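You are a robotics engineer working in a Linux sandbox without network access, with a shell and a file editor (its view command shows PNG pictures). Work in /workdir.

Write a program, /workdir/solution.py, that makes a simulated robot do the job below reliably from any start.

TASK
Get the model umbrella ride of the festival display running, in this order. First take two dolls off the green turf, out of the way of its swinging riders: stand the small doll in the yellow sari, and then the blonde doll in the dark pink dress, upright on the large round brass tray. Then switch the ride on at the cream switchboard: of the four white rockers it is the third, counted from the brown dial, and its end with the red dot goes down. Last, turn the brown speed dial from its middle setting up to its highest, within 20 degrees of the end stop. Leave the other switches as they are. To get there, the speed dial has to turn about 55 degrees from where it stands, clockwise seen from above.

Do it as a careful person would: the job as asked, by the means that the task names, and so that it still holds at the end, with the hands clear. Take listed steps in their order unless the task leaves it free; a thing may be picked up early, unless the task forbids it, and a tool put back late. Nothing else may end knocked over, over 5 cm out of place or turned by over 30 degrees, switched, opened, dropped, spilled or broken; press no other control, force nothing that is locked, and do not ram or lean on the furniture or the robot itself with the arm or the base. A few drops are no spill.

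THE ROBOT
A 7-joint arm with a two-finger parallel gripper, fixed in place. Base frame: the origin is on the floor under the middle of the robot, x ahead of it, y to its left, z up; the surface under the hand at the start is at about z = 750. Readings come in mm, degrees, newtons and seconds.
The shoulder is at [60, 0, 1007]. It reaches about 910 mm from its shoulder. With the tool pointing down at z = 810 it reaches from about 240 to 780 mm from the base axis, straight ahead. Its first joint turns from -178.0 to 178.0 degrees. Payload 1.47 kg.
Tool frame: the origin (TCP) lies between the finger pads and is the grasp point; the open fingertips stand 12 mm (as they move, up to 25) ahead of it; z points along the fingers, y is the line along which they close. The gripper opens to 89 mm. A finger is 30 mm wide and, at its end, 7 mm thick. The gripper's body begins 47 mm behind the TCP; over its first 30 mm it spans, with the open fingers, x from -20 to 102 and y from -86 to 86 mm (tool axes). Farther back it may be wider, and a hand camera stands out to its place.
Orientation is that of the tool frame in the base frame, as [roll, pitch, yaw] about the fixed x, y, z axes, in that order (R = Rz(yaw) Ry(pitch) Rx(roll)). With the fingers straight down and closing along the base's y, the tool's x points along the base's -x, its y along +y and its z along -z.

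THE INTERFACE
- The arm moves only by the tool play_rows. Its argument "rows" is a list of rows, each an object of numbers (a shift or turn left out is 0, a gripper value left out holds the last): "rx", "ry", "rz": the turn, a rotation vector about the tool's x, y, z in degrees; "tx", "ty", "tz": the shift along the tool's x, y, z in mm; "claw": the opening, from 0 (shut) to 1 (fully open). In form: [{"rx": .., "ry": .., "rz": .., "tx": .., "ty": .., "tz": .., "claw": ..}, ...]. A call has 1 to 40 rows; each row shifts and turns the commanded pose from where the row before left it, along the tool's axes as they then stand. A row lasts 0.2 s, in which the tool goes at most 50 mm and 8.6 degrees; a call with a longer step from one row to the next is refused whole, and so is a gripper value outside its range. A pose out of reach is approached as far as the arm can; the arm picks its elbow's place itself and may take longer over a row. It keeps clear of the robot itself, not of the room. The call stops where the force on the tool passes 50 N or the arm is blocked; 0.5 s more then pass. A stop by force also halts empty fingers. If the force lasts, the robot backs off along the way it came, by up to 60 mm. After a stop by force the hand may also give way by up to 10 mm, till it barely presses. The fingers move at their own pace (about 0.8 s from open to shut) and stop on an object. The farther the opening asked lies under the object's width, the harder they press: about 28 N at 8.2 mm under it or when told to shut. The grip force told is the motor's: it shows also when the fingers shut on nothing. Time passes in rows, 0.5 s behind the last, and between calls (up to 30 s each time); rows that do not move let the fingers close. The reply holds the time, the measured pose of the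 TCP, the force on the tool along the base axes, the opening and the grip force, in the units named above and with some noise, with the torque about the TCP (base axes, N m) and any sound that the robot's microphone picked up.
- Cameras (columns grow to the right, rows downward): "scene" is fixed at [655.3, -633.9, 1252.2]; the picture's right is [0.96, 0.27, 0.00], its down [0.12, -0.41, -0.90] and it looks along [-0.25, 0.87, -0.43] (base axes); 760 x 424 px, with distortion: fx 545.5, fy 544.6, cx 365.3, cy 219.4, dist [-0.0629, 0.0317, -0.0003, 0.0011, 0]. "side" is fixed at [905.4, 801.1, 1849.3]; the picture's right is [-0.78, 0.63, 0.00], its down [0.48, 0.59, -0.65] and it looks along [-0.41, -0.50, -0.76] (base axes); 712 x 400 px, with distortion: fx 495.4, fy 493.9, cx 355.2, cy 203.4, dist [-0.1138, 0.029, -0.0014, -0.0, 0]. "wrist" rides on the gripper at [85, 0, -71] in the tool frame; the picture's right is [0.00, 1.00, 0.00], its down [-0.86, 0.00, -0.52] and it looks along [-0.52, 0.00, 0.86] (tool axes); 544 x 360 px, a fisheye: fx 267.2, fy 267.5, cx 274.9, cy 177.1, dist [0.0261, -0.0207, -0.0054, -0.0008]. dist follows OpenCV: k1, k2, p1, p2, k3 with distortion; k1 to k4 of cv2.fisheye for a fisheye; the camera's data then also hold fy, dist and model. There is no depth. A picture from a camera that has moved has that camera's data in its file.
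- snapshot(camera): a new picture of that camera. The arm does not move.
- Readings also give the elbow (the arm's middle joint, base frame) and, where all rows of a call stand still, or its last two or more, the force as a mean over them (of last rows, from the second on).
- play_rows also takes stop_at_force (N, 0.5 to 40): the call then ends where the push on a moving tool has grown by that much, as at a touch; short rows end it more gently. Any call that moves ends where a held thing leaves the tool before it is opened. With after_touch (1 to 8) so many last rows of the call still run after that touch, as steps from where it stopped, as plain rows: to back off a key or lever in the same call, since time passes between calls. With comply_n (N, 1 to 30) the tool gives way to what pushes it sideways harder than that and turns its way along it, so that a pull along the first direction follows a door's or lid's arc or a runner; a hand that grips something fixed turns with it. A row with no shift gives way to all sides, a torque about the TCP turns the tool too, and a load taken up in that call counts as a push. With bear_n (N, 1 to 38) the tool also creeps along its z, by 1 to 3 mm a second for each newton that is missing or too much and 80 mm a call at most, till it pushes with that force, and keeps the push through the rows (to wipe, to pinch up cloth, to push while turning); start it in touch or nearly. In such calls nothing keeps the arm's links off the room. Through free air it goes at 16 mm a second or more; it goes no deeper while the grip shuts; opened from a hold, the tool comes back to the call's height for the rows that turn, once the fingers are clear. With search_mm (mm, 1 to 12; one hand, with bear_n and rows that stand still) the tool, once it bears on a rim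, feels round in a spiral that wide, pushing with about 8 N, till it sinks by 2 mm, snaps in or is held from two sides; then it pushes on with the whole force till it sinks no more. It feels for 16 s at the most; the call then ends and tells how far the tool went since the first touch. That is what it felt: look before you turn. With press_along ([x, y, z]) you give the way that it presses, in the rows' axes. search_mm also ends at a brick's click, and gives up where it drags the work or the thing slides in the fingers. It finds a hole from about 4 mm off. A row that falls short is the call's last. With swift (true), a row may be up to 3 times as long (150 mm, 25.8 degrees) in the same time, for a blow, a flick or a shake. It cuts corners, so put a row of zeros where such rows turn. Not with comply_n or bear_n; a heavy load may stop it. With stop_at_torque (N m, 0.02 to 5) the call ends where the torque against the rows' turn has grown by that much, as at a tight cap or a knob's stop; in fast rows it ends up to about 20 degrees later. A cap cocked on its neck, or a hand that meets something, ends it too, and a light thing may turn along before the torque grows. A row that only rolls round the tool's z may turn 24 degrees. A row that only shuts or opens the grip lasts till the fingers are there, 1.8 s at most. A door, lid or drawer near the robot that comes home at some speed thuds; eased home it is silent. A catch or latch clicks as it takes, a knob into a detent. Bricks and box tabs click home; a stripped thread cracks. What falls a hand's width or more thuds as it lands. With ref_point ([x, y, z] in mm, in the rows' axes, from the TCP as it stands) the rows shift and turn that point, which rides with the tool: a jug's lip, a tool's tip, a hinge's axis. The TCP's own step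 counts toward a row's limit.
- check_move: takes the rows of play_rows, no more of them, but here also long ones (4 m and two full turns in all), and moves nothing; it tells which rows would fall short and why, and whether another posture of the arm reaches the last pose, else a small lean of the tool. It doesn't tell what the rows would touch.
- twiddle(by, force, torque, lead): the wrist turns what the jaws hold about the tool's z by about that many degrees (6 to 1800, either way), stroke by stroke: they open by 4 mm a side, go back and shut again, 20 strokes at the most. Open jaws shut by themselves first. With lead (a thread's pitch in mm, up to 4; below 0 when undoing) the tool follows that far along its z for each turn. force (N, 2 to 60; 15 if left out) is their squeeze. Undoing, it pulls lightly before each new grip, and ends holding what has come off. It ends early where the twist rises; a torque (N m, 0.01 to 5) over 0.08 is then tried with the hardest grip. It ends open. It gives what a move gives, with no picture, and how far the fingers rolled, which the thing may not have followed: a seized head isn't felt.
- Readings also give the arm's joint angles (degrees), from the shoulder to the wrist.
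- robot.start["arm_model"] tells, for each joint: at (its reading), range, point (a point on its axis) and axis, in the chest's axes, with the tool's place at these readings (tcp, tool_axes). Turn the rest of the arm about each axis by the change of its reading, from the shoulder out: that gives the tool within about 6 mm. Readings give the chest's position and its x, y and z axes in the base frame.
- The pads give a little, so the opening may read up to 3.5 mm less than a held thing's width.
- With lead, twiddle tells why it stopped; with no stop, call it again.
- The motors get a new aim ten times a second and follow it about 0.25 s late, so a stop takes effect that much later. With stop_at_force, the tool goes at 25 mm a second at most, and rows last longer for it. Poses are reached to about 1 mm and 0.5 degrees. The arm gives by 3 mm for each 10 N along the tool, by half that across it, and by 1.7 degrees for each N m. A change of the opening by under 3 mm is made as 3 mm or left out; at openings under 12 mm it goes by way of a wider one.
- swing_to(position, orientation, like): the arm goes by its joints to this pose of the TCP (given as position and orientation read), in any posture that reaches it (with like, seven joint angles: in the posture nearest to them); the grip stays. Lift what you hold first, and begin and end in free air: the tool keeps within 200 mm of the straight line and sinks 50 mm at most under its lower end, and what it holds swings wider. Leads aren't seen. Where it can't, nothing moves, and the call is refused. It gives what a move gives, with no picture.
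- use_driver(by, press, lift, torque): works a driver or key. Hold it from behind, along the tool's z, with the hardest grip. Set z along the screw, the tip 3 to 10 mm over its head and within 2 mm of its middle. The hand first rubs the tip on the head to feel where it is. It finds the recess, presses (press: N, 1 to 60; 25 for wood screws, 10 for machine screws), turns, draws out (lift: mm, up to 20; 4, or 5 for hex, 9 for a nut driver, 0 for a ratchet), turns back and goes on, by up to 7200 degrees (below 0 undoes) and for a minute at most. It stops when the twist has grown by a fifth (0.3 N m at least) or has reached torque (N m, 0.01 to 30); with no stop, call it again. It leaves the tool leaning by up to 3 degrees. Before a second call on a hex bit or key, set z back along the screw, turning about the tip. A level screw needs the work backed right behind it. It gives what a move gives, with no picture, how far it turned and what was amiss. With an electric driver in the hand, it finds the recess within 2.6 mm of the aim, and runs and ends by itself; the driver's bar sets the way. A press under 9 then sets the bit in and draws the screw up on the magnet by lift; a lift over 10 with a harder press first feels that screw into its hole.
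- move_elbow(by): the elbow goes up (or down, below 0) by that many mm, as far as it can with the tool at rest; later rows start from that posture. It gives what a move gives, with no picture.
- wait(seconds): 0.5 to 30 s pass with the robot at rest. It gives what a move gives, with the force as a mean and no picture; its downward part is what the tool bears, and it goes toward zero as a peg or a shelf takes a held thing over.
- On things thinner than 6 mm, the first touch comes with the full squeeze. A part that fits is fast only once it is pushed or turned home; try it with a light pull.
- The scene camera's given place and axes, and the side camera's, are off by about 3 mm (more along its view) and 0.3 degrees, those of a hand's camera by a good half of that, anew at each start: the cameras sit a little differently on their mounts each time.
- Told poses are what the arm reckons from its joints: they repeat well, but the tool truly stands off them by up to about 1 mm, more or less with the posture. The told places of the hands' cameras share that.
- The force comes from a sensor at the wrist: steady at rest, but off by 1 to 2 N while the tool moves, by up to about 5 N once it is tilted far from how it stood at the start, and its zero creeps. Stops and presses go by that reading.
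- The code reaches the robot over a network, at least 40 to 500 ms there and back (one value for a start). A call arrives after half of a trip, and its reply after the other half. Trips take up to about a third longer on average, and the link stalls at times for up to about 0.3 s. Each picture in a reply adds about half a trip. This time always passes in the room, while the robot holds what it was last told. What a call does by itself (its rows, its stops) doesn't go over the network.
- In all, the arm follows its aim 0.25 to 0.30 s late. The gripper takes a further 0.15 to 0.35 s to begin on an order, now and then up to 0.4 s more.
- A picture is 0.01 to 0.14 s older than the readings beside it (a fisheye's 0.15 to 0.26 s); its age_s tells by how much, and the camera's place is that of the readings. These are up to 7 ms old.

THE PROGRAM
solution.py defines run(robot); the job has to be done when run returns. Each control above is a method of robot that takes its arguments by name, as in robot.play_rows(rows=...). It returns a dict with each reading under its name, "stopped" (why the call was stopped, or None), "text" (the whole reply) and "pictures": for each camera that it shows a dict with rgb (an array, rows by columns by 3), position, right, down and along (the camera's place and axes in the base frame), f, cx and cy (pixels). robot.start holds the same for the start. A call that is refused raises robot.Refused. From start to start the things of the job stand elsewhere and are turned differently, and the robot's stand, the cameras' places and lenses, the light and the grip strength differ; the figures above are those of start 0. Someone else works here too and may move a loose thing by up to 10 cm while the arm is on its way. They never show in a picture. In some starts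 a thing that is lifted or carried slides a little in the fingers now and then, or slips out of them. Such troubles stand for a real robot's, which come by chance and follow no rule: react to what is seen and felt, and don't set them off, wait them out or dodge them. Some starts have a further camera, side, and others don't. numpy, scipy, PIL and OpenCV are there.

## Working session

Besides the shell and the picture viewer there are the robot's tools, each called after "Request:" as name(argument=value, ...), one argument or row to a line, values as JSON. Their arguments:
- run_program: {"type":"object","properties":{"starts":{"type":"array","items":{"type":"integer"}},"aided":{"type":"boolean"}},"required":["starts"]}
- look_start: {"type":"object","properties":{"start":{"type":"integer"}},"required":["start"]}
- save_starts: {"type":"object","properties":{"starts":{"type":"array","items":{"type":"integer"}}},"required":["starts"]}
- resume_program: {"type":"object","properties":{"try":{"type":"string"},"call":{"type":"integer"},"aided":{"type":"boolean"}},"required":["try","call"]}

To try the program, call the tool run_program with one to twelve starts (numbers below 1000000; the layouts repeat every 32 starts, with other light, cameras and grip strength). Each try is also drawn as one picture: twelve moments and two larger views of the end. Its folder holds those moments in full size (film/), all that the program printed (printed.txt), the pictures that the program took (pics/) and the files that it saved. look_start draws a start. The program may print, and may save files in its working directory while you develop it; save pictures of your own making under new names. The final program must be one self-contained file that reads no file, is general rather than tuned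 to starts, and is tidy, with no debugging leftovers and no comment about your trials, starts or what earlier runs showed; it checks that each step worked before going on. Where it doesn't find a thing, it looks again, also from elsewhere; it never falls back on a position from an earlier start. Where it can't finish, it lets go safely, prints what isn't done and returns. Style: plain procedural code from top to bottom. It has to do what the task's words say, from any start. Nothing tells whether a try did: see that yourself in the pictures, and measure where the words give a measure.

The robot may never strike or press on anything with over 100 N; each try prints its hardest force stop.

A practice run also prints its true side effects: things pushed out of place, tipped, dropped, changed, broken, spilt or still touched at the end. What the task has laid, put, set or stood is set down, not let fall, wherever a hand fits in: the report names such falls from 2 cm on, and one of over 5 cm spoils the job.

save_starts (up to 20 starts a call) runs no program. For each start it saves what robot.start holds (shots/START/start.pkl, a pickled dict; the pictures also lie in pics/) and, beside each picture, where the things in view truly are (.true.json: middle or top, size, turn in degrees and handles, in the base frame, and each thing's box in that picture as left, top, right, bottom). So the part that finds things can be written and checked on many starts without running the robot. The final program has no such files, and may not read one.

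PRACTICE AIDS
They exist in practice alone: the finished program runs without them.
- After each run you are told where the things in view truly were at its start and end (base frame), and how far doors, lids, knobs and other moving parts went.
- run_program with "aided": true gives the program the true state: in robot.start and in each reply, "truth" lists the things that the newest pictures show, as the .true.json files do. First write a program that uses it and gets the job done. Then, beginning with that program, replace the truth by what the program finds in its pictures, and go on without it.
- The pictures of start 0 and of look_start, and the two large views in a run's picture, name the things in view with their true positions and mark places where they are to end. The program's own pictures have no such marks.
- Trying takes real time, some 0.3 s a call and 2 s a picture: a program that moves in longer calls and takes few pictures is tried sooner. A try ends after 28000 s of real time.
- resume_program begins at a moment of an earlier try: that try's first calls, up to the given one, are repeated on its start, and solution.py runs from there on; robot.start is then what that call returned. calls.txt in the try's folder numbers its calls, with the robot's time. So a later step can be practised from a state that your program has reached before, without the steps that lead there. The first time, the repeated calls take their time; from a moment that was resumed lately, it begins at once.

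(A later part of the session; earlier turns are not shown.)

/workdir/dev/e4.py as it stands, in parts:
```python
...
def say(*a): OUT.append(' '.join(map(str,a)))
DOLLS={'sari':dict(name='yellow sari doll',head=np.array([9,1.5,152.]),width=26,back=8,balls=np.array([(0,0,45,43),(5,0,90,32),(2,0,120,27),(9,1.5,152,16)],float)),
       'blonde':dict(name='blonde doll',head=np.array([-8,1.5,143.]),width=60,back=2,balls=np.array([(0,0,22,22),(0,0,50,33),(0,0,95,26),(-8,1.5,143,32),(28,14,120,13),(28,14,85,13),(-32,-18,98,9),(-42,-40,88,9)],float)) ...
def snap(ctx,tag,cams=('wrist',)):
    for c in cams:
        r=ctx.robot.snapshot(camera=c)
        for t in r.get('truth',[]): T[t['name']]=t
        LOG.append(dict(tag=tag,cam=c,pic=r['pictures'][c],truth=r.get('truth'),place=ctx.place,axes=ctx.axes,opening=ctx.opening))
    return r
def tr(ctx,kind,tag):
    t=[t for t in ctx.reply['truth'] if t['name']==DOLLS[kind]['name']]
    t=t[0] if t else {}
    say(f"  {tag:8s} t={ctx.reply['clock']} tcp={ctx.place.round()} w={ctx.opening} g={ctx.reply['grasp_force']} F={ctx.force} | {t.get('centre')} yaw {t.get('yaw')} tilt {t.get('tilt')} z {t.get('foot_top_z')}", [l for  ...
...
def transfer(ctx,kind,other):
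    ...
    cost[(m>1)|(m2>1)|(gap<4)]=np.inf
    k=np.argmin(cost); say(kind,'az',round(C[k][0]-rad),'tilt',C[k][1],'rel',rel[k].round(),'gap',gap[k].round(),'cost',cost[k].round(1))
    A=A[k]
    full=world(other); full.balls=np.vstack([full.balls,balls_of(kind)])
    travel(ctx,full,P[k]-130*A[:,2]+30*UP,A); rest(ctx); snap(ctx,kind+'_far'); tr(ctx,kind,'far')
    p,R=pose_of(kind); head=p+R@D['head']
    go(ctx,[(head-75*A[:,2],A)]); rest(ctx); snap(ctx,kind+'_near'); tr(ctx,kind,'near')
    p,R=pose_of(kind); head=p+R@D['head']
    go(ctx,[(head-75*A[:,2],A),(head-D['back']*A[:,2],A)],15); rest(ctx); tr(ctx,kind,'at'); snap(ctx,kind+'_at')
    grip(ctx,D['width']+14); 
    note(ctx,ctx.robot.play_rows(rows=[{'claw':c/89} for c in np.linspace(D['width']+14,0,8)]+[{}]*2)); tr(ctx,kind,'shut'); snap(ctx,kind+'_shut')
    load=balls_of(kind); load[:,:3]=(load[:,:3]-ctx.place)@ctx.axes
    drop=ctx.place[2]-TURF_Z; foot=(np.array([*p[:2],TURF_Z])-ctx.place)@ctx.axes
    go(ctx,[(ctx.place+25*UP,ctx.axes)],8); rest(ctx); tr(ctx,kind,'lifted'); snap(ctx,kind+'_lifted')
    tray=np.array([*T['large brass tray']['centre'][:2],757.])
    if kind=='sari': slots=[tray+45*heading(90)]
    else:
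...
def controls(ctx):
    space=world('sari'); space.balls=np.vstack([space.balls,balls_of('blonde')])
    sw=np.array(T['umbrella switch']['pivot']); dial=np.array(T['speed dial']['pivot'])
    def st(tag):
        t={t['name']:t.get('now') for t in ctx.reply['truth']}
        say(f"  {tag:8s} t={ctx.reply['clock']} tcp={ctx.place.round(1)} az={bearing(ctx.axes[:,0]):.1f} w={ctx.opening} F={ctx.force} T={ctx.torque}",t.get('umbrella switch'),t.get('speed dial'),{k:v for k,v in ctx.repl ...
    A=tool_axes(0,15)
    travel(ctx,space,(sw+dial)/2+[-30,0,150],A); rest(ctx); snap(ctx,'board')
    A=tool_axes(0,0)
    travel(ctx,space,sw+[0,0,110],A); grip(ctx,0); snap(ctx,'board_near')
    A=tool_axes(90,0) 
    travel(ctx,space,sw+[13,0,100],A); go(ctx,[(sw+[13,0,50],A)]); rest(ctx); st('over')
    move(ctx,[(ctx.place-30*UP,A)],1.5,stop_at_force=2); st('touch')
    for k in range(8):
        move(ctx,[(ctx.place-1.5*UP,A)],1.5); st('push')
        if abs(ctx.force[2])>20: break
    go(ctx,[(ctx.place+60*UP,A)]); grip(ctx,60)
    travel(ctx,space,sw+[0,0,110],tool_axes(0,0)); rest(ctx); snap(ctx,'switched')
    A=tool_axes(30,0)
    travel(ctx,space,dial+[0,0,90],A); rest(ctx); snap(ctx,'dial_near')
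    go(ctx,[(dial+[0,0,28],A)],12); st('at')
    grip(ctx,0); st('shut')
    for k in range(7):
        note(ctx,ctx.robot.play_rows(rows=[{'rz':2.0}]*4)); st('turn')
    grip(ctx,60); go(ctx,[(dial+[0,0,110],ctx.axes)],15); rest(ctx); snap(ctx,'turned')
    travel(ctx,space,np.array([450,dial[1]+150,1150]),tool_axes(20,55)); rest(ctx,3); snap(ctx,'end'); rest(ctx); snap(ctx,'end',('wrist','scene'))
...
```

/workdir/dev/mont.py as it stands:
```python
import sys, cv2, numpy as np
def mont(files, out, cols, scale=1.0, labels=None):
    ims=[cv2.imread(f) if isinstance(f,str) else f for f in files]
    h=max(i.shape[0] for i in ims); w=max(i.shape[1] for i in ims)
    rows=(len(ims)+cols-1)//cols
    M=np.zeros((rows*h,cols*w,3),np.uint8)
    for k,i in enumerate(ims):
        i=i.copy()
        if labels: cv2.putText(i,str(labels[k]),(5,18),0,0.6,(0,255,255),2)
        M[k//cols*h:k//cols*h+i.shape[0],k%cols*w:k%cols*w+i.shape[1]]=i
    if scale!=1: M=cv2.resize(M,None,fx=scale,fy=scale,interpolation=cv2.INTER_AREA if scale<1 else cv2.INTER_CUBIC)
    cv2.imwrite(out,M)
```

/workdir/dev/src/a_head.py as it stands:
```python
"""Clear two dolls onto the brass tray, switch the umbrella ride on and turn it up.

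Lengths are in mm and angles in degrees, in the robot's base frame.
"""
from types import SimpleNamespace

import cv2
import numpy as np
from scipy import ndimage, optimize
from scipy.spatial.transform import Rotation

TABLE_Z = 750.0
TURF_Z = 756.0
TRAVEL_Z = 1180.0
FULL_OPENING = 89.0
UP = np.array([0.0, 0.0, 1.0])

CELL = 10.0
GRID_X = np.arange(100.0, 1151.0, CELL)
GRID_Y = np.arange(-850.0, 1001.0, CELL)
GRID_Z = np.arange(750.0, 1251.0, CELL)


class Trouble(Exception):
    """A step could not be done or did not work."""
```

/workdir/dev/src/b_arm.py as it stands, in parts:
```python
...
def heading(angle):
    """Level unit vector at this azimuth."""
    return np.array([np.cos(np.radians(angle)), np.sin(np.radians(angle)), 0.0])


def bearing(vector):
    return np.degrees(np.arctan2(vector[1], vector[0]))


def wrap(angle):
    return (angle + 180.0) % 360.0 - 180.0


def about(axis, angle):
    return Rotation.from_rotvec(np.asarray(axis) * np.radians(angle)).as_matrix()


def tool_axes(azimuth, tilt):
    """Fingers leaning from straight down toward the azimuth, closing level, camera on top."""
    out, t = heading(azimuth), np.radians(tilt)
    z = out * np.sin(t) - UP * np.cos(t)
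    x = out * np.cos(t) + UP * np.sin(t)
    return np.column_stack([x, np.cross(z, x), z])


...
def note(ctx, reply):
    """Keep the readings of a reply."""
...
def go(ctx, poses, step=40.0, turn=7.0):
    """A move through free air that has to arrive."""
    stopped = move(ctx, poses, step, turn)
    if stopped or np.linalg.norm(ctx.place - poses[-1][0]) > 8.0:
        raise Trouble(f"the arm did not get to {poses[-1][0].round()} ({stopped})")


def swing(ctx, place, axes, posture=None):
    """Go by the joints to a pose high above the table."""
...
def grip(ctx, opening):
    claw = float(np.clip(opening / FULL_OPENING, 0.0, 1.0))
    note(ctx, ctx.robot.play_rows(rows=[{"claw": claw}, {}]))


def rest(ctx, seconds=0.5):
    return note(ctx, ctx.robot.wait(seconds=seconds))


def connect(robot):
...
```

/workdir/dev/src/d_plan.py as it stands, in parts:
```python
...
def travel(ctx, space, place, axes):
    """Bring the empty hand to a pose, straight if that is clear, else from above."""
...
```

Request:
run_program(
  starts=[1,11],
  aided=true,
)

```text
start 1: the program crashed; ended at 54 s after 44 calls; force stops 0; side effects: doll sari tipped; picture: runs/007_start1/film.png
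truly, at the start (base frame, mm): yellow sari doll middle [656.0, 614.0, 841.0], turned -142.0 degrees; large brass tray middle [317.0, 358.0, 760.0], turned 5.0 degrees; blonde doll middle [849.0, 289.0, 842.0], turned 164.0 degrees; umbrella switch middle [574.0, 68.0, 802.0], turned to -0.0 degrees (shut 0.0, open 24.0); speed dial middle [575.0, -93.0, 813.0], turned to 60.0 degrees (shut 0.0, open 120.0); lights switch middle [576.0, -26.0, 802.0], turned to 24.0 degrees (shut 0.0, open 24.0); carousel switch middle [574.0, 21.0, 802.0], turned to -0.0 degrees (shut 0.0, open 24.0); sponge middle [300.0, -140.0, 766.0]; ride switchboard plug middle [596.0, -370.0, 835.0], turned -90.0 degrees; ride switchboard cord middle [569.0, -274.0, 765.0]; spray bottle trigger middle [412.0, -485.0, 975.0], turned to -0.0 degrees (shut 0.0, open 20.0); swing switch middle [575.0, 115.0, 802.0], turned to -0.0 degrees (shut 0.0, open 24.0); spray bottle middle [400.0, -450.0, 885.0], turned 110.0 degrees
truly, at the end (base frame, mm): yellow sari doll middle [387.0, 665.0, 779.0], turned -116.0 degrees; large brass tray middle [317.0, 358.0, 760.0], turned 5.0 degrees; blonde doll middle [849.0, 289.0, 842.0], turned 164.0 degrees; umbrella switch middle [574.0, 68.0, 802.0], turned to -0.0 degrees (shut 0.0, open 24.0); speed dial middle [575.0, -93.0, 813.0], turned to 60.0 degrees (shut 0.0, open 120.0); canopy tassel middle [748.0, 494.0, 1008.0], turned to 0.0 degrees (shut -60.0, open 60.0); blue-frocked doll rider middle [756.0, 559.0, 868.0], turned to -0.0 degrees (shut -70.0, open 70.0); clay dancer figurine middle [541.0, 837.0, 823.0], turned 2.0 degrees; rose-frocked doll rider middle [756.0, 478.0, 868.0], turned to -0.0 degrees (shut -70.0, open 70.0); canopy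 tassel middle [767.0, 467.0, 1005.0], turned to 0.0 degrees (shut -60.0, open 60.0); small potted plant middle [525.0, 286.0, 825.0], turned -90.0 degrees; umbrella ride canopy middle [812.0, 519.0, 1041.0], turned to -0.0 degrees (shut 0.0, open 360.0); black-hatted doll rider middle [833.0, 584.0, 884.0], turned to 0.0 degrees (shut -70.0, open 70.0); floral-frocked doll rider middle [833.0, 453.0, 868.0], turned to -0.0 degrees (shut -70.0, open 70.0)
truly, parts that move: umbrella switch turns from 0 (shut) to 24 (open) degrees: -0 at the start, -0 to -0 on the way, -0 at the end; speed dial turns from 0 (shut) to 120 (open) degrees: 60 at the start, 60 to 60 on the way, 60 at the end; lights switch turns from 0 (shut) to 24 (open) degrees: 24 at the start, 24 to 24 on the way, 24 at the end; carousel switch turns from 0 (shut) to 24 (open) degrees: -0 at the start, -0 to -0 on the way, -0 at the end; spray bottle trigger turns from 0 (shut) to 20 (open) degrees: -0 at the start, -0 to -0 on the way, -0 at the end; swing switch turns from 0 (shut) to 24 (open) degrees: -0 at the start, -0 to -0 on the way, -0 at the end; canopy tassel turns from -60 (shut) to 60 (open) degrees: 0 at the start, 0 to 0 on the way, -0 at the end; umbrella ride canopy turns from 0 (shut) to 360 (open) degrees: -0 at the start, -0 to -0 on the way, -0 at the end
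Traceback (most recent call last):
  File "solution.py", line 428, in run
    transfer(ctx,'sari','blonde'); transfer(ctx,'blonde','sari'); controls(ctx)
    ~~~~~~~~^^^^^^^^^^^^^^^^^^^^^
  File "solution.py", line 387, in transfer
    go(ctx,[r],22,5); tr(ctx,kind,'carry')
    ~~^^^^^^^^^^^^^^
  File "solution.py", line 170, in go
    raise Trouble(f"the arm did not get to {poses[-1][0].round()} ({stopped})")
<run_path>.Trouble: the arm did not get to [439. 565. 954.] (stopped in row 10: the held thing left the tool; the commanded pose is now the measured one)

start 11: the program crashed; ended at 215 s after 135 calls; force stops 0; side effects: none; picture: runs/007_start11/film.png
truly, at the start (base frame, mm): yellow sari doll middle [683.0, 171.0, 841.0], turned 97.0 degrees; large brass tray middle [337.0, 98.0, 760.0], turned -122.0 degrees; blonde doll middle [893.0, -22.0, 842.0], turned 71.0 degrees; umbrella switch middle [574.0, -332.0, 802.0], turned to -0.0 degrees (shut 0.0, open 24.0); speed dial middle [575.0, -493.0, 813.0], turned to 60.0 degrees (shut 0.0, open 120.0); small potted plant middle [573.0, 52.0, 825.0], turned -90.0 degrees; umbrella ride canopy middle [812.0, 119.0, 1041.0], turned to -0.0 degrees (shut 0.0, open 360.0); rose-frocked doll rider middle [756.0, 78.0, 868.0], turned to -0.0 degrees (shut -70.0, open 70.0); blue-frocked doll rider middle [756.0, 159.0, 868.0], turned to -0.0 degrees (shut -70.0, open 70.0); canopy tassel middle [851.0, 176.0, 1008.0], turned to -0.0 degrees (shut -60.0, open 60.0); canopy tassel middle [876.0, 144.0, 1008.0], turned to 0.0 degrees (shut -60.0, open 60.0)
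truly, at the end (base frame, mm): yellow sari doll middle [340.0, 148.0, 839.0], turned 37.0 degrees; large brass tray middle [337.0, 98.0, 760.0], turned -122.0 degrees; blonde doll middle [337.0, 45.0, 840.0], turned 142.0 degrees; umbrella switch middle [575.0, -332.0, 802.0], turned to 24.0 degrees (shut 0.0, open 24.0); speed dial middle [575.0, -493.0, 813.0], turned to 115.6 degrees (shut 0.0, open 120.0); lights switch middle [575.0, -426.0, 802.0], turned to 24.0 degrees (shut 0.0, open 24.0); carousel switch middle [574.0, -379.0, 802.0], turned to -0.0 degrees (shut 0.0, open 24.0); swing switch middle [574.0, -285.0, 802.0], turned to -0.0 degrees (shut 0.0, open 24.0); ride switchboard cord middle [569.0, -674.0, 765.0]; ride switchboard plug middle [595.0, -770.0, 835.0], turned -90.0 degrees; sponge middle [300.0, -540.0, 766.0]; spray bottle middle [400.0, -850.0, 885.0], turned 110.0 degrees; spray bottle trigger middle [412.0, -885.0, 975.0], turned to -0.0 degrees (shut 0.0, open 20.0)
truly, parts that move: umbrella switch turns from 0 (shut) to 24 (open) degrees: -0 at the start, -0 to 24 on the way, 24 at the end; speed dial turns from 0 (shut) to 120 (open) degrees: 60 at the start, 59.9 to 115.6 on the way, 115.6 at the end; umbrella ride canopy turns from 0 (shut) to 360 (open) degrees: -0 at the start, -0 to -0 on the way, -0 at the end; rose-frocked doll rider turns from -70 (shut) to 70 (open) degrees: -0 at the start, -0 to 3.2 on the way, 3.2 at the end; blue-frocked doll rider turns from -70 (shut) to 70 (open) degrees: -0 at the start, -0 to 7.8 on the way, 3.2 at the end; canopy tassel turns from -60 (shut) to 60 (open) degrees: -0 at the start, -0 to -0 on the way, -0 at the end; canopy tassel turns from -60 (shut) to 60 (open) degrees: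 0 at the start, 0 to 0 on the way, 0 at the end; swing switch turns from 0 (shut) to 24 (open) degrees: -0 at the start, -0 to -0 on the way, -0 at the end
Traceback (most recent call last):
  File "solution.py", line 428, in run
    transfer(ctx,'sari','blonde'); transfer(ctx,'blonde','sari'); controls(ctx)
                                                                  ~~~~~~~~^^^^^
  File "solution.py", line 418, in controls
    travel(ctx,space,np.array([450,dial[1]+150,1150]),tool_axes(20,55)); rest(ctx,3); snap(ctx,'end'); rest(ctx); snap(ctx,'end',('wrist','scene'))
    ~~~~~~^^^^^^^^^^^^^^^^^^^^^^^^^^^^^^^^^^^^^^^^^^^^^^^^^^^^^^^^^^^^^
  File "solution.py", line 310, in travel
    raise Trouble(f"no clear way to {place.round()}")
<run_path>.Trouble: no clear way to [ 450. -343. 1150.]
```

```bash
cd /workdir; cut -c1-190 runs/007_start1/log.txt; echo; grep -v carry runs/007_start11/log.txt | cut -c1-190
```

```text
sari az -20 tilt 50 rel 78.0 gap 42.0 cost 0.8
  far      t=34.2 tcp=[ 554.  562. 1027.] w=88.9 g=0.1 F=[0.8 0.4 0.5] | [656.0, 614.0, 841.0] yaw -142.0 tilt 0 z [756.0, 926.0] [] 
  near     t=36.9 tcp=[598. 582. 956.] w=88.9 g=0.0 F=[0.8 0.4 0.7] | [656.0, 614.0, 841.0] yaw -142.0 tilt 0 z [756.0, 926.0] [] 
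  at       t=40.1 tcp=[645. 605. 913.] w=88.9 g=0.1 F=[0.9 0.4 0.8] | [656.0, 614.0, 841.0] yaw -142.0 tilt 0 z [756.0, 926.0] [] 
  shut     t=46.8 tcp=[645. 605. 914.] w=16.8 g=23.4 F=[1.3 1.1 3.2] | [654.0, 615.0, 843.0] yaw -141.0 tilt 3 z [755.0, 930.0] [] 
  lifted   t=49.6 tcp=[645. 605. 938.] w=16.4 g=22.1 F=[0.9 0.7 0. ] | [653.0, 616.0, 866.0] yaw -142.0 tilt 3 z [779.0, 954.0] [] 
  route [2.3 2.3 2.3] [[645.0, 605.0, 954.0], [439.0, 565.0, 954.0], [304.0, 404.0, 954.0], [304.0, 404.0, 950.0]] [-64, -87, -109, -109]
  carry    t=51.1 tcp=[645. 605. 954.] w=16.4 g=22.8 F=[1. 1. 0.] | [653.0, 616.0, 883.0] yaw -142.0 tilt 3 z [795.0, 970.0] [] 

sari az -20 tilt 50 rel 169.0 gap 30.0 cost 2.3
  far      t=39.9 tcp=[ 576.  186. 1027.] w=88.8 g=0.2 F=[ 0.2  0.  -0.3] | [683.0, 171.0, 841.0] yaw 97.0 tilt 0 z [756.0, 926.0] [] 
  near     t=44.1 tcp=[623. 183. 956.] w=88.8 g=0.1 F=[ 0.  -0.2 -0.6] | [683.0, 171.0, 841.0] yaw 97.0 tilt 0 z [756.0, 926.0] [] 
  at       t=48.2 tcp=[674. 180. 914.] w=88.8 g=0.0 F=[ 0.1 -0.1 -0.3] | [683.0, 171.0, 841.0] yaw 97.0 tilt 0 z [756.0, 926.0] [] 
  shut     t=55.3 tcp=[674. 180. 913.] w=20.0 g=22.5 F=[ 0.  -0.3 -0.3] | [683.0, 175.0, 841.0] yaw 97.0 tilt 1 z [755.0, 928.0] [] 
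  lifted   t=59.0 tcp=[674. 180. 938.] w=20.0 g=22.5 F=[ 0.   0.1 -1.1] | [683.0, 175.0, 867.0] yaw 97.0 tilt 1 z [781.0, 953.0] [] 
  route [18.1 18.1 18.3] [[674.0, 180.0, 953.0], [496.0, 317.0, 953.0], [340.0, 156.0, 953.0], [340.0, 156.0, 949.0]] [-94, -124, -154, -154]
  touch    t=75.5 tcp=[341. 156. 911.] w=20.0 g=23.0 F=[-0.1  0.2  0.2] | [340.0, 145.0, 840.0] yaw 37.0 tilt 1 z [753.0, 926.0] [] stopped in row 17: the force on the tool changed by as muc
  touch    t=76.9 tcp=[341. 156. 911.] w=20.0 g=22.6 F=[ 0.3  0.2 -0.4] | [340.0, 145.0, 840.0] yaw 37.0 tilt 1 z [753.0, 926.0] [] 
  open     t=80.4 tcp=[341. 155. 911.] w=49.6 g=0.0 F=[ 0.4  0.3 -0.4] | [340.0, 148.0, 839.0] yaw 37.0 tilt 0 z [754.0, 924.0] [] 
  done     t=84.6 tcp=[310. 217. 969.] w=88.4 g=0.0 F=[ 0.3  0.2 -0.4] | [340.0, 148.0, 839.0] yaw 37.0 tilt 0 z [754.0, 924.0] [] 
blonde az 40 tilt 60 rel 57.0 gap 15.0 cost 10.2
  far      t=96.0 tcp=[ 798. -102.  996.] w=88.4 g=0.0 F=[ 0.2  0.1 -0.3] | [893.0, -22.0, 842.0] yaw 71.0 tilt 0 z [756.0, 928.0] [] 
  near     t=100.0 tcp=[837. -70. 937.] w=88.4 g=0.0 F=[ 0.1  0.2 -0.3] | [893.0, -22.0, 842.0] yaw 71.0 tilt 0 z [756.0, 928.0] [] 
  at       t=104.2 tcp=[887. -30. 899.] w=88.4 g=0.0 F=[ 0.1  0.2 -0.4] | [893.0, -22.0, 842.0] yaw 71.0 tilt 0 z [756.0, 928.0] [] 
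  shut     t=110.8 tcp=[888. -29. 900.] w=59.2 g=27.2 F=[-0.9  0.9  2.3] | [893.0, -20.0, 843.0] yaw 64.0 tilt 3 z [755.0, 930.0] [] 
  lifted   t=114.4 tcp=[888. -29. 924.] w=59.2 g=27.4 F=[ 0.2  0.3 -1.1] | [893.0, -20.0, 867.0] yaw 64.0 tilt 3 z [779.0, 955.0] [] 
  route [16.5 16.7 16.7] [[888.0, -29.0, 1090.0], [595.0, -144.0, 1090.0], [339.0, 39.0, 1090.0], [339.0, 39.0, 936.0]] [-52, -14, 23, 23]
  touch    t=134.9 tcp=[340.  40. 898.] w=59.2 g=26.8 F=[0.1 0.3 0.1] | [334.0, 47.0, 841.0] yaw 139.0 tilt 3 z [753.0, 929.0] [] stopped in row 17: the force on the tool changed by as much 
  touch    t=136.3 tcp=[340.  40. 898.] w=59.2 g=26.8 F=[ 0.   0.4 -0.4] | [334.0, 47.0, 841.0] yaw 139.0 tilt 3 z [753.0, 929.0] [] 
  open     t=139.2 tcp=[340.  40. 898.] w=88.8 g=0.1 F=[ 0.   0.2 -0.4] | [337.0, 45.0, 840.0] yaw 142.0 tilt 0 z [754.0, 926.0] [] 
  done     t=142.8 tcp=[371. -32. 943.] w=88.8 g=0.0 F=[-0.1  0.3 -0.5] | [337.0, 45.0, 840.0] yaw 142.0 tilt 0 z [754.0, 926.0] [] 
  over     t=166.8 tcp=[ 588.  -331.4  849.5] az=89.7 w=0.0 F=[ 0.2  0.4 -0.3] T=[-0.05  0.05 -0.01] -0.0 60.0 {} 
  touch    t=170.1 tcp=[ 587.9 -331.6  836. ] az=90.0 w=0.0 F=[-0.2  0.5  0.9] T=[-0.05  0.09 -0.01] 0.5 60.0 {} stopped in row 12: the force on the tool changed by as much 
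  push     t=171.2 tcp=[ 587.9 -331.6  835.9] az=90.0 w=0.0 F=[0.  0.5 1.7] T=[-0.04  0.06 -0.02] 0.5 60.0 {} 
  push     t=172.3 tcp=[ 588.3 -331.4  835.4] az=89.9 w=0.0 F=[-0.3  0.5  4.2] T=[-0.05  0.05 -0.02] 1.7 60.0 {} 
  push     t=173.5 tcp=[ 588.9 -331.5  834.5] az=90.0 w=0.0 F=[2.2 0.6 3.9] T=[-0.06 -0.01 -0.01] 5.1 60.0 {} 
  push     t=174.6 tcp=[ 588.1 -331.6  830.6] az=90.0 w=0.0 F=[1.1 0.5 1. ] T=[-0.05  0.06 -0.02] 24.0 60.0 {'heard': 'click'} 
  push     t=175.7 tcp=[ 588.3 -331.5  830.3] az=90.0 w=0.0 F=[-0.3  0.8  3.2] T=[-0.03  0.08 -0.01] 24.0 60.0 {} 
  push     t=176.8 tcp=[ 588.3 -331.6  830.1] az=89.9 w=0.0 F=[-0.7  0.9  4.9] T=[-0.03  0.08 -0.03] 24.0 60.0 {} 
  push     t=177.9 tcp=[ 588.4 -331.6  830.1] az=89.9 w=0.0 F=[-1.7  1.2  6.6] T=[-0.04  0.12 -0.03] 24.0 60.0 {} 
  push     t=179.0 tcp=[ 588.5 -331.3  830. ] az=90.4 w=0.0 F=[-2.5  1.5  9.2] T=[ 0.01  0.14 -0.02] 24.0 60.0 {} 
  at       t=195.2 tcp=[ 576.3 -493.4  826.8] az=30.1 w=60.0 F=[0.1 0.3 0. ] T=[-0.04  0.03 -0.01] 24.0 60.0 {} 
  shut     t=197.1 tcp=[ 576.  -493.   827.1] az=30.1 w=37.6 F=[-2.7  2.2  1.5] T=[ 0.48  0.46 -0.05] 24.0 59.9 {} 
  turn     t=198.8 tcp=[ 576.1 -493.2  826.9] az=22.2 w=37.6 F=[-1.4  3.4 -0.2] T=[-0.07  0.09 -0.05] 24.0 67.7 {} 
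  turn     t=200.5 tcp=[ 576.1 -493.5  826.8] az=14.3 w=37.6 F=[-2.5  3.4  0.7] T=[ 0.17  0.24 -0.04] 24.0 75.5 {} 
  turn     t=202.3 tcp=[ 576.  -493.7  826.6] az=5.9 w=37.6 F=[ 4.2 -3.5  0.4] T=[0.46 0.19 0.05] 24.0 83.8 {} 
  turn     t=204.0 tcp=[ 576.  -493.9  826.6] az=-2.1 w=37.6 F=[-0.2  0.3  0.7] T=[0.26 0.07 0.05] 24.0 91.8 {} 
  turn     t=205.8 tcp=[ 576.  -494.1  826.5] az=-10.1 w=37.6 F=[-2.  -0.6  0.3] T=[ 0.39  0.12 -0.04] 24.0 99.7 {} 
  turn     t=207.4 tcp=[ 576.  -494.1  826.7] az=-18.0 w=37.6 F=[-3.1  0.5 -0.1] T=[-0.05  0.03 -0.01] 24.0 107.6 {} 
  turn     t=209.1 tcp=[ 575.9 -494.4  826.7] az=-26.0 w=37.6 F=[-3.2  0.3 -0.2] T=[-0.05  0.08 -0.01] 24.0 115.5 {} 
```

```bash
cd /workdir/dev; cat > e5.py <<'E'
def run(robot):
    ctx=connect(robot); out=[]
    T={t['name']:t for t in robot.start['truth']}
    name='blonde doll' if T['blonde doll']['centre'][0]<720 else 'yellow sari doll'
    def now():
        t=[t for t in ctx.reply['truth'] if t['name']==name][0]
        return np.array([*t['centre'][:2],756.]),t['yaw'],t['tilt']
    p,yaw,_=now()
    go(ctx,[(np.array([*ctx.place[:2],TRAVEL_Z]),ctx.axes)])
    rad=bearing(p-ctx.shoulder)
    swing(ctx,p+330*UP-30*heading(rad),tool_axes(rad,10))
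    off=np.array([6,1,0.]) if name[0]=='y' else np.array([-8,1.5,0])
    try:
      for rel in (0,30,60,90,120,150) if name[0]=='y' else (0,20,40,60,80,100,120,140,160):
        for tip in (152,142,132,122,112,102) if name[0]=='y' else (135,122):
            p,yaw,_=now()
            az=rad+(yaw+rel-90-rad+90)%180-90
            A=tool_axes(az,0); c=p+about(UP,yaw)@off
            go(ctx,[(np.array([*ctx.place[:2],max(ctx.place[2],960)]),ctx.axes),(c+204*UP,A)])
            go(ctx,[(c+(tip+(24 if name[0]=='y' else 19))*UP,A)],20)
            note(ctx,robot.play_rows(rows=[{'claw':c/89} for c in np.linspace(70,0,10)]+[{}]*2))
            p2,yaw2,tilt=now(); w=ctx.opening; F=ctx.force
            d=(p2-p)@about(UP,yaw)
            grip(ctx,89); rest(ctx)
            p3,yaw3,tilt3=now()
            out.append(f'rel {rel} tip {tip} w {w} shift {d[:2].round(1)} dyaw {wrap(yaw2-yaw)} tilt {tilt} Fz {F[2]} after {((p3-p)@about(UP,yaw))[:2].round()} {wrap(yaw3-yaw)} {tilt3}')
            if tilt3>10: return
    finally:
        open('log.txt','w').write('\n'.join(out))
E
cat src/a_head.py src/b_arm.py src/d_plan.py e5.py > ../solution.py
```

```text
(no output)
```

Request:
run_program(
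  starts=[5,0],
  aided=true,
)

```text
start 5: the program ran to its end; ended at 435 s after 182 calls; force stops 6, the hardest at 50 N; side effects: doll sari is still touched; picture: runs/008_start5/film.png
truly, at the start (base frame, mm): yellow sari doll middle [559.0, 419.0, 841.0], turned 75.0 degrees; large brass tray middle [312.0, 386.0, 760.0], turned 154.0 degrees; blonde doll middle [864.0, 61.0, 842.0], turned 170.0 degrees; umbrella switch middle [574.0, 18.0, 802.0], turned to -0.0 degrees (shut 0.0, open 24.0); speed dial middle [575.0, -143.0, 813.0], turned to 60.0 degrees (shut 0.0, open 120.0); sponge middle [300.0, -190.0, 766.0]; lights switch middle [576.0, -76.0, 802.0], turned to 24.0 degrees (shut 0.0, open 24.0); carousel switch middle [574.0, -29.0, 802.0], turned to -0.0 degrees (shut 0.0, open 24.0)
truly, at the end (base frame, mm): yellow sari doll middle [598.0, 358.0, 843.0], turned 73.0 degrees; large brass tray middle [312.0, 386.0, 760.0], turned 154.0 degrees; blonde doll middle [864.0, 61.0, 842.0], turned 170.0 degrees; umbrella switch middle [574.0, 18.0, 802.0], turned to -0.0 degrees (shut 0.0, open 24.0); speed dial middle [575.0, -143.0, 813.0], turned to 60.0 degrees (shut 0.0, open 120.0); rose-frocked doll rider middle [756.0, 428.0, 868.0], turned to -0.0 degrees (shut -70.0, open 70.0); small potted plant middle [658.0, 237.0, 825.0], turned -90.0 degrees; blue-frocked doll rider middle [756.0, 510.0, 868.0], turned to -0.0 degrees (shut -70.0, open 70.0); floral-frocked doll rider middle [833.0, 403.0, 868.0], turned to -0.0 degrees (shut -70.0, open 70.0); umbrella ride canopy middle [812.0, 469.0, 1041.0], turned to -0.0 degrees (shut 0.0, open 360.0); black-hatted doll rider middle [833.0, 534.0, 884.0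], turned to 0.0 degrees (shut -70.0, open 70.0); grey-frocked doll rider middle [881.0, 469.0, 868.0], turned to -0.0 degrees (shut -70.0, open 70.0); swing switch middle [574.0, 65.0, 802.0], turned to -0.0 degrees (shut 0.0, open 24.0); blonde doll's left arm middle [843.0, 68.0, 841.0], turned to 6.0 degrees (shut 0.0, open 130.0); carousel switch middle [574.0, -29.0, 802.0], turned to -0.0 degrees (shut 0.0, open 24.0); blonde doll's right arm middle [899.0, 73.0, 851.0], turned to 62.0 degrees (shut 0.0, open 130.0)
truly, parts that move: umbrella switch turns from 0 (shut) to 24 (open) degrees: -0 at the start, -0 to -0 on the way, -0 at the end; speed dial turns from 0 (shut) to 120 (open) degrees: 60 at the start, 60 to 60 on the way, 60 at the end; lights switch turns from 0 (shut) to 24 (open) degrees: 24 at the start, 24 to 24 on the way, 24 at the end; carousel switch turns from 0 (shut) to 24 (open) degrees: -0 at the start, -0 to -0 on the way, -0 at the end; umbrella ride canopy turns from 0 (shut) to 360 (open) degrees: -0 at the start, -0 to -0 on the way, -0 at the end; rose-frocked doll rider turns from -70 (shut) to 70 (open) degrees: -0 at the start, -0 to -0 on the way, -0 at the end; blue-frocked doll rider turns from -70 (shut) to 70 (open) degrees: -0 at the start, -0 to -0 on the way, -0 at the end; floral-frocked doll rider turns from -70 (shut) to 70 (open) degrees: -0 at the start, -0 to -0 on the way, -0 at the end

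start 0: the program ran to its end; ended at 188 s after 92 calls; force stops 0; side effects: none; picture: runs/008_start0/film.png
truly, at the start (base frame, mm): yellow sari doll middle [690.0, 356.0, 841.0], turned -89.0 degrees; large brass tray middle [329.0, 372.0, 760.0], turned -178.0 degrees; blonde doll middle [664.0, 60.0, 842.0], turned 87.0 degrees; umbrella switch middle [574.0, 18.0, 802.0], turned to -0.0 degrees (shut 0.0, open 24.0); speed dial middle [575.0, -143.0, 813.0], turned to 60.0 degrees (shut 0.0, open 120.0); small potted plant middle [541.0, 236.0, 825.0], turned -90.0 degrees; swing switch middle [574.0, 65.0, 802.0], turned to -0.0 degrees (shut 0.0, open 24.0); carousel switch middle [574.0, -29.0, 802.0], turned to -0.0 degrees (shut 0.0, open 24.0); lights switch middle [576.0, -76.0, 802.0], turned to 24.0 degrees (shut 0.0, open 24.0); blonde doll's left arm middle [668.0, 82.0, 841.0], turned to 6.0 degrees (shut 0.0, open 130.0); blonde doll's right arm middle [680.0, 26.0, 851.0], turned to 62.0 degrees (shut 0.0, open 130.0); sponge middle [300.0, -190.0, 766.0]
truly, at the end (base frame, mm): yellow sari doll middle [690.0, 356.0, 841.0], turned -89.0 degrees; large brass tray middle [329.0, 372.0, 760.0], turned -178.0 degrees; blonde doll middle [694.0, 17.0, 842.0], turned 81.0 degrees; umbrella switch middle [574.0, 18.0, 802.0], turned to -0.0 degrees (shut 0.0, open 24.0); speed dial middle [575.0, -143.0, 813.0], turned to 60.0 degrees (shut 0.0, open 120.0); blonde doll's right arm middle [706.0, -18.0, 851.0], turned to 61.7 degrees (shut 0.0, open 130.0); blonde doll's left arm middle [700.0, 39.0, 841.0], turned to 6.0 degrees (shut 0.0, open 130.0); carousel switch middle [574.0, -29.0, 802.0], turned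 to -0.0 degrees (shut 0.0, open 24.0); swing switch middle [574.0, 65.0, 802.0], turned to -0.0 degrees (shut 0.0, open 24.0); lights switch middle [576.0, -76.0, 802.0], turned to 24.0 degrees (shut 0.0, open 24.0); small potted plant middle [541.0, 236.0, 825.0], turned -90.0 degrees; ride switchboard cord middle [569.0, -324.0, 765.0]; dark-haired doll's left arm middle [1069.0, -44.0, 833.0], turned to 10.0 degrees (shut 0.0, open 130.0); dark-haired doll middle [1088.0, -29.0, 831.0], turned -125.0 degrees; dark-haired doll's right arm middle [1096.0, -7.0, 833.0], turned to 10.0 degrees (shut 0.0, open 130.0); floral-frocked doll rider middle [833.0, 403.0, 868.0], turned to -0.0 degrees (shut -70.0, open 70.0)
truly, parts that move: umbrella switch turns from 0 (shut) to 24 (open) degrees: -0 at the start, -0 to -0 on the way, -0 at the end; speed dial turns from 0 (shut) to 120 (open) degrees: 60 at the start, 60 to 60 on the way, 60 at the end; swing switch turns from 0 (shut) to 24 (open) degrees: -0 at the start, -0 to -0 on the way, -0 at the end; carousel switch turns from 0 (shut) to 24 (open) degrees: -0 at the start, -0 to -0 on the way, -0 at the end; lights switch turns from 0 (shut) to 24 (open) degrees: 24 at the start, 24 to 24 on the way, 24 at the end; blonde doll's left arm turns from 0 (shut) to 130 (open) degrees: 6 at the start, 6 to 6 on the way, 6 at the end; blonde doll's right arm turns from 0 (shut) to 130 (open) degrees: 62 at the start, 61.7 to 62 on the way, 61.7 at the end; rose-frocked doll rider turns from -70 (shut) to 70 (open) degrees: -0 at the start, -0 to -0 on the way, -0 at the end
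```

```bash
cd /workdir; cat runs/008_start5/log.txt; echo; echo; cat runs/008_start0/log.txt
```

```text
rel 0 tip 152 w 17.2 shift [0.7 1.2] dyaw 0.0 tilt 1 Fz -0.3 after [3. 1.] 3.0 0
rel 0 tip 142 w 18.4 shift [-5.3  0.9] dyaw 1.0 tilt 5 Fz -0.3 after [-9.  1.] 1.0 0
rel 0 tip 132 w 24.4 shift [2.  0.4] dyaw 1.0 tilt 2 Fz 2.5 after [-1.  1.] 1.0 0
rel 0 tip 122 w 26.0 shift [ 3.1 -0.5] dyaw 1.0 tilt 0 Fz 8.9 after [3. 1.] 1.0 0
rel 0 tip 112 w 30.8 shift [2.  0.3] dyaw 1.0 tilt 5 Fz -0.4 after [-8.  1.] 4.0 0
rel 0 tip 102 w 31.6 shift [-2.  -0.2] dyaw 3.0 tilt 10 Fz -0.4 after [-15.  -3.] 4.0 4
rel 30 tip 152 w 20.0 shift [-0.1  5. ] dyaw 0.0 tilt 1 Fz -0.1 after [4. 6.] -2.0 0
rel 30 tip 142 w 22.4 shift [2.9 2.2] dyaw 0.0 tilt 3 Fz -0.3 after [4. 3.] -1.0 0
rel 30 tip 132 w 26.0 shift [0. 0.] dyaw 0.0 tilt 2 Fz 0.0 after [-2. -1.] -1.0 0
rel 30 tip 122 w 30.8 shift [0.8 2.1] dyaw -6.0 tilt 1 Fz 1.1 after [1. 3.] -13.0 0
rel 30 tip 112 w 34.0 shift [3.2 3.1] dyaw -1.0 tilt 3 Fz -0.1 after [5. 5.] -2.0 0
rel 30 tip 102 w 38.0 shift [1.5 1.6] dyaw 0.0 tilt 3 Fz -0.1 after [6. 4.] 0.0 0
rel 60 tip 152 w 17.6 shift [2.1 2.9] dyaw 0.0 tilt 2 Fz -0.1 after [5. 7.] 1.0 0
rel 60 tip 142 w 19.6 shift [-1.9 -3.8] dyaw 0.0 tilt 3 Fz 1.8 after [ -9. -16.] 4.0 0
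rel 60 tip 132 w 20.4 shift [-0.3  1. ] dyaw -2.0 tilt 1 Fz 0.0 after [-3. -1.] -4.0 0
rel 60 tip 122 w 28.8 shift [-4.1 -3.5] dyaw -8.0 tilt 5 Fz -0.1 after [-15. -11.] -8.0 0
rel 60 tip 112 w 33.2 shift [1.3 4. ] dyaw 0.0 tilt 2 Fz 0.1 after [-1. -0.] 0.0 0
rel 60 tip 102 w 34.0 shift [0.4 3.6] dyaw 0.0 tilt 3 Fz -0.2 after [-6. -3.] 0.0 0
rel 90 tip 152 w 16.8 shift [-0.   4.5] dyaw 0.0 tilt 4 Fz 0.1 after [-0. 11.] -1.0 0
rel 90 tip 142 w 19.2 shift [0.4 1.4] dyaw 0.0 tilt 1 Fz 0.2 after [-1.  3.] 0.0 0
rel 90 tip 132 w 17.6 shift [-1.2 -4.1] dyaw -1.0 tilt 3 Fz 1.7 after [ -6. -10.] 0.0 0
rel 90 tip 122 w 26.0 shift [ 0.6 -7.6] dyaw 4.0 tilt 5 Fz 3.8 after [  2. -33.] 6.0 2
rel 90 tip 112 w 33.2 shift [-0.7  1.9] dyaw -1.0 tilt 2 Fz 0.4 after [-3. -1.] -1.0 0
rel 90 tip 102 w 33.6 shift [-1.6  3.7] dyaw -1.0 tilt 2 Fz 0.0 after [-2.  6.] -1.0 0
rel 120 tip 152 w 16.8 shift [ 0.4 -0.9] dyaw 0.0 tilt 2 Fz 0.2 after [ 2. -5.] 1.0 0
rel 120 tip 142 w 18.4 shift [0.9 0.4] dyaw 0.0 tilt 1 Fz 0.3 after [ 2. -0.] 1.0 0
rel 120 tip 132 w 20.8 shift [0. 0.] dyaw 1.0 tilt 1 Fz 0.2 after [ 0. -1.] 1.0 0
rel 120 tip 122 w 23.6 shift [0. 0.] dyaw 0.0 tilt 1 Fz 0.1 after [ 2. -0.] 0.0 0
rel 120 tip 112 w 24.4 shift [-3.9  1.7] dyaw -7.0 tilt 1 Fz 12.3 after [-6.  3.] -8.0 0
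rel 120 tip 102 w 27.2 shift [-1.8  1.3] dyaw -4.0 tilt 1 Fz 2.8 after [-1.  0.] -5.0 0
rel 150 tip 152 w 18.0 shift [ 1.9 -1.1] dyaw 0.0 tilt 4 Fz -0.1 after [ 7. -5.] -1.0 0
rel 150 tip 142 w 20.8 shift [0. 0.] dyaw 0.0 tilt 2 Fz 0.2 after [ 1. -0.] -1.0 0
rel 150 tip 132 w 25.2 shift [ 1.2 -1.6] dyaw 0.0 tilt 3 Fz 0.2 after [ 7. -6.] 3.0 0
rel 150 tip 122 w 35.6 shift [ 2.8 -0.6] dyaw 2.0 tilt 3 Fz 5.3 after [ 9. -3.] 2.0 0
rel 150 tip 112 w 30.8 shift [ 1.9 -1.2] dyaw 1.0 tilt 2 Fz 0.3 after [ 3. -4.] 4.0 0
rel 150 tip 102 w 35.6 shift [-0.9 -0.5] dyaw 1.0 tilt 1 Fz 2.3 after [-8. -2.] 10.0 4

rel 0 tip 135 w 65.3 shift [-4.9 -2.3] dyaw 8.0 tilt 1 Fz 3.0 after [-7. -2.] 8.0 0
rel 0 tip 122 w 68.0 shift [-7.1 -0.4] dyaw 4.0 tilt 3 Fz 4.4 after [-10.  -5.] 12.0 0
rel 20 tip 135 w 73.3 shift [-1.2 -0.7] dyaw 0.0 tilt 1 Fz 3.5 after [-7. -1.] 0.0 0
rel 20 tip 122 w 72.8 shift [-6.9 -2.1] dyaw -3.0 tilt 3 Fz 4.1 after [-12.  -4.] -4.0 2
rel 40 tip 135 w 67.2 shift [-6.3 -0.6] dyaw -5.0 tilt 1 Fz 2.3 after [-7. -0.] -5.0 0
rel 40 tip 122 w 60.5 shift [-0.3 -2. ] dyaw -17.0 tilt 0 Fz -0.1 after [-0. -3.] -17.0 0
rel 60 tip 135 w 58.9 shift [-0.2  1. ] dyaw 0.0 tilt 1 Fz 0.4 after [-1. -0.] 0.0 0
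rel 60 tip 122 w 58.9 shift [-0.2  1. ] dyaw 1.0 tilt 2 Fz 2.6 after [-1. -2.] 1.0 0
rel 80 tip 135 w 58.9 shift [-0.1  1. ] dyaw 0.0 tilt 1 Fz -0.3 after [0. 0.] 0.0 0
rel 80 tip 122 w 59.2 shift [ 0.1 -1. ] dyaw -1.0 tilt 2 Fz 2.3 after [ 1. -5.] -1.0 0
rel 100 tip 135 w 58.4 shift [-0.3  2. ] dyaw 0.0 tilt 1 Fz -0.1 after [0. 0.] 0.0 0
rel 100 tip 122 w 57.9 shift [-0.2  1. ] dyaw 0.0 tilt 1 Fz -0.2 after [0. 0.] 0.0 0
rel 120 tip 135 w 58.4 shift [-0.2  1. ] dyaw 0.0 tilt 1 Fz -0.2 after [-1. -0.] 0.0 0
rel 120 tip 122 w 57.9 shift [0.7 2.1] dyaw 0.0 tilt 1 Fz 0.1 after [0. 0.] 0.0 0
rel 140 tip 135 w 58.4 shift [-0.2  1. ] dyaw 0.0 tilt 1 Fz 0.1 after [0. 0.] 0.0 0
rel 140 tip 122 w 57.9 shift [-0.2  1. ] dyaw 0.0 tilt 0 Fz 0.1 after [0. 0.] 0.0 0
rel 160 tip 135 w 58.4 shift [0. 0.] dyaw 0.0 tilt 0 Fz 2.5 after [0. 0.] 0.0 0
rel 160 tip 122 w 57.9 shift [0. 0.] dyaw 0.0 tilt 0 Fz 0.1 after [0. 0.] 0.0 0
```

```bash
cd /workdir; grep -n -i -B1 "stop" runs/008_start5/calls.txt | cut -c1-150 | head -20; sed -n 1,12p runs/008_start5/calls.txt; tail -12 runs/007_start1/calls.txt; ls runs/007_start1/film; cd dev; python3 -c "
from mont import *
import pickle,glob
L=pickle.load(open('../runs/007_start1/log.pkl','rb'))
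ims=[l['pic']['rgb'][...,::-1].copy() for l in L if l['tag'] in('sari_near','sari_shut','sari_lifted')]
ims+=[cv2.resize(cv2.imread(f),(544,304)) for f in sorted(glob.glob('../runs/007_start1/film/*'))[-4:-1]]
mont(ims,'t.png',3)"
```

```text
1 1.0 s play_rows
2 5.1 s swing_to
3 8.1 s play_rows
4 9.4 s play_rows
5 14.3 s play_rows
6 16.6 s play_rows
7 18.0 s wait
8 19.3 s play_rows
9 21.5 s play_rows
10 28.1 s play_rows
11 30.8 s play_rows
12 32.2 s wait
33 39.0 s play_rows
34 40.1 s wait
35 40.2 s snapshot
36 42.2 s play_rows
37 46.8 s play_rows
38 47.0 s snapshot
39 48.5 s play_rows
40 49.6 s wait
41 49.8 s snapshot
42 50.1 s check_move
43 51.1 s play_rows
44 53.8 s play_rows
00_0s.png
01_5s.png
02_12s.png
03_19s.png
04_25s.png
05_30s.png
06_30s.png
07_36s.png
08_42s.png
09_48s.png
10_54s.png
11_54s.png
```

View /workdir/dev/t.png

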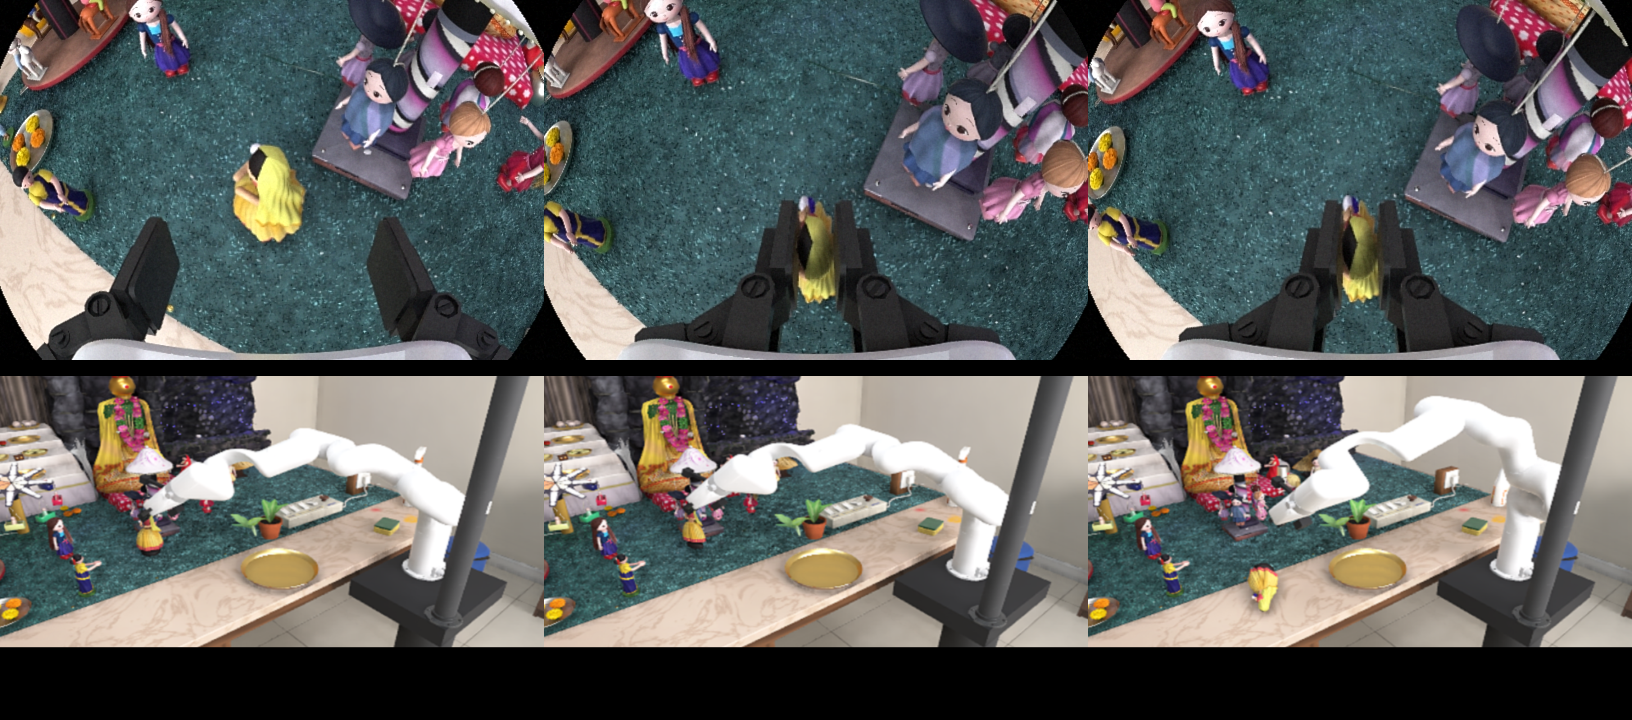

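```bash
cd /workdir/dev; python3 - <<'E'
s=open('e4.py').read()
s=s.replace("head=np.array([9,1.5,152.]),width=26,back=8","head=np.array([7,2,143.]),width=28,back=0")
s=s.replace("transfer(ctx,'sari','blonde'); transfer(ctx,'blonde','sari'); controls(ctx)","""for a,b in (('sari','blonde'),('blonde','sari')):
            try: transfer(ctx,a,b)
            except Trouble as e:
                say('TROUBLE',e); tr(ctx,a,'trouble'); rest(ctx,2); grip(ctx,89); tr(ctx,a,'trouble'); go(ctx,[(np.array([*ctx.place[:2],1100]),ctx.axes)]); rest(ctx); snap(ctx,a+'_dropped',('wrist','scene')); tr(ctx,a,'trouble')
        try: controls(ctx)
        except Trouble as e: say('TROUBLE',e)""")
s=s.replace("        if abs(ctx.force[2])>20: break","        if ctx.reply.get('heard') or abs(ctx.force[2])>20: break")
s=s.replace("for k in range(7):\n        note(ctx,ctx.robot.play_rows(rows=[{'rz':2.0}]*4)); st('turn')","for k in range(1):\n        note(ctx,ctx.robot.play_rows(rows=[{'rz':4.0}]*13)); st('turn')")
s=s.replace("travel(ctx,space,np.array([450,dial[1]+150,1150]),tool_axes(20,55)); rest(ctx,3); snap(ctx,'end'); rest(ctx); snap(ctx,'end',('wrist','scene'))","go(ctx,[(np.array([*ctx.place[:2],TRAVEL_Z]),ctx.axes)]); swing(ctx,np.array([600,dial[1]+450,1200]),tool_axes(30,55)); rest(ctx,3); snap(ctx,'end'); rest(ctx); snap(ctx,'end')")
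s=s.replace("    go(ctx,[(head-75*A[:,2],A),(head-D['back']*A[:,2],A)],15)","    grip(ctx,min(89,D['width']+36)); go(ctx,[(head-75*A[:,2],A),(head-D['back']*A[:,2],A)],15)")
open('e4.py','w').write(s)
E
cat src/a_head.py src/b_arm.py src/d_plan.py e4.py > ../solution.py
```

```text
(no output)
```

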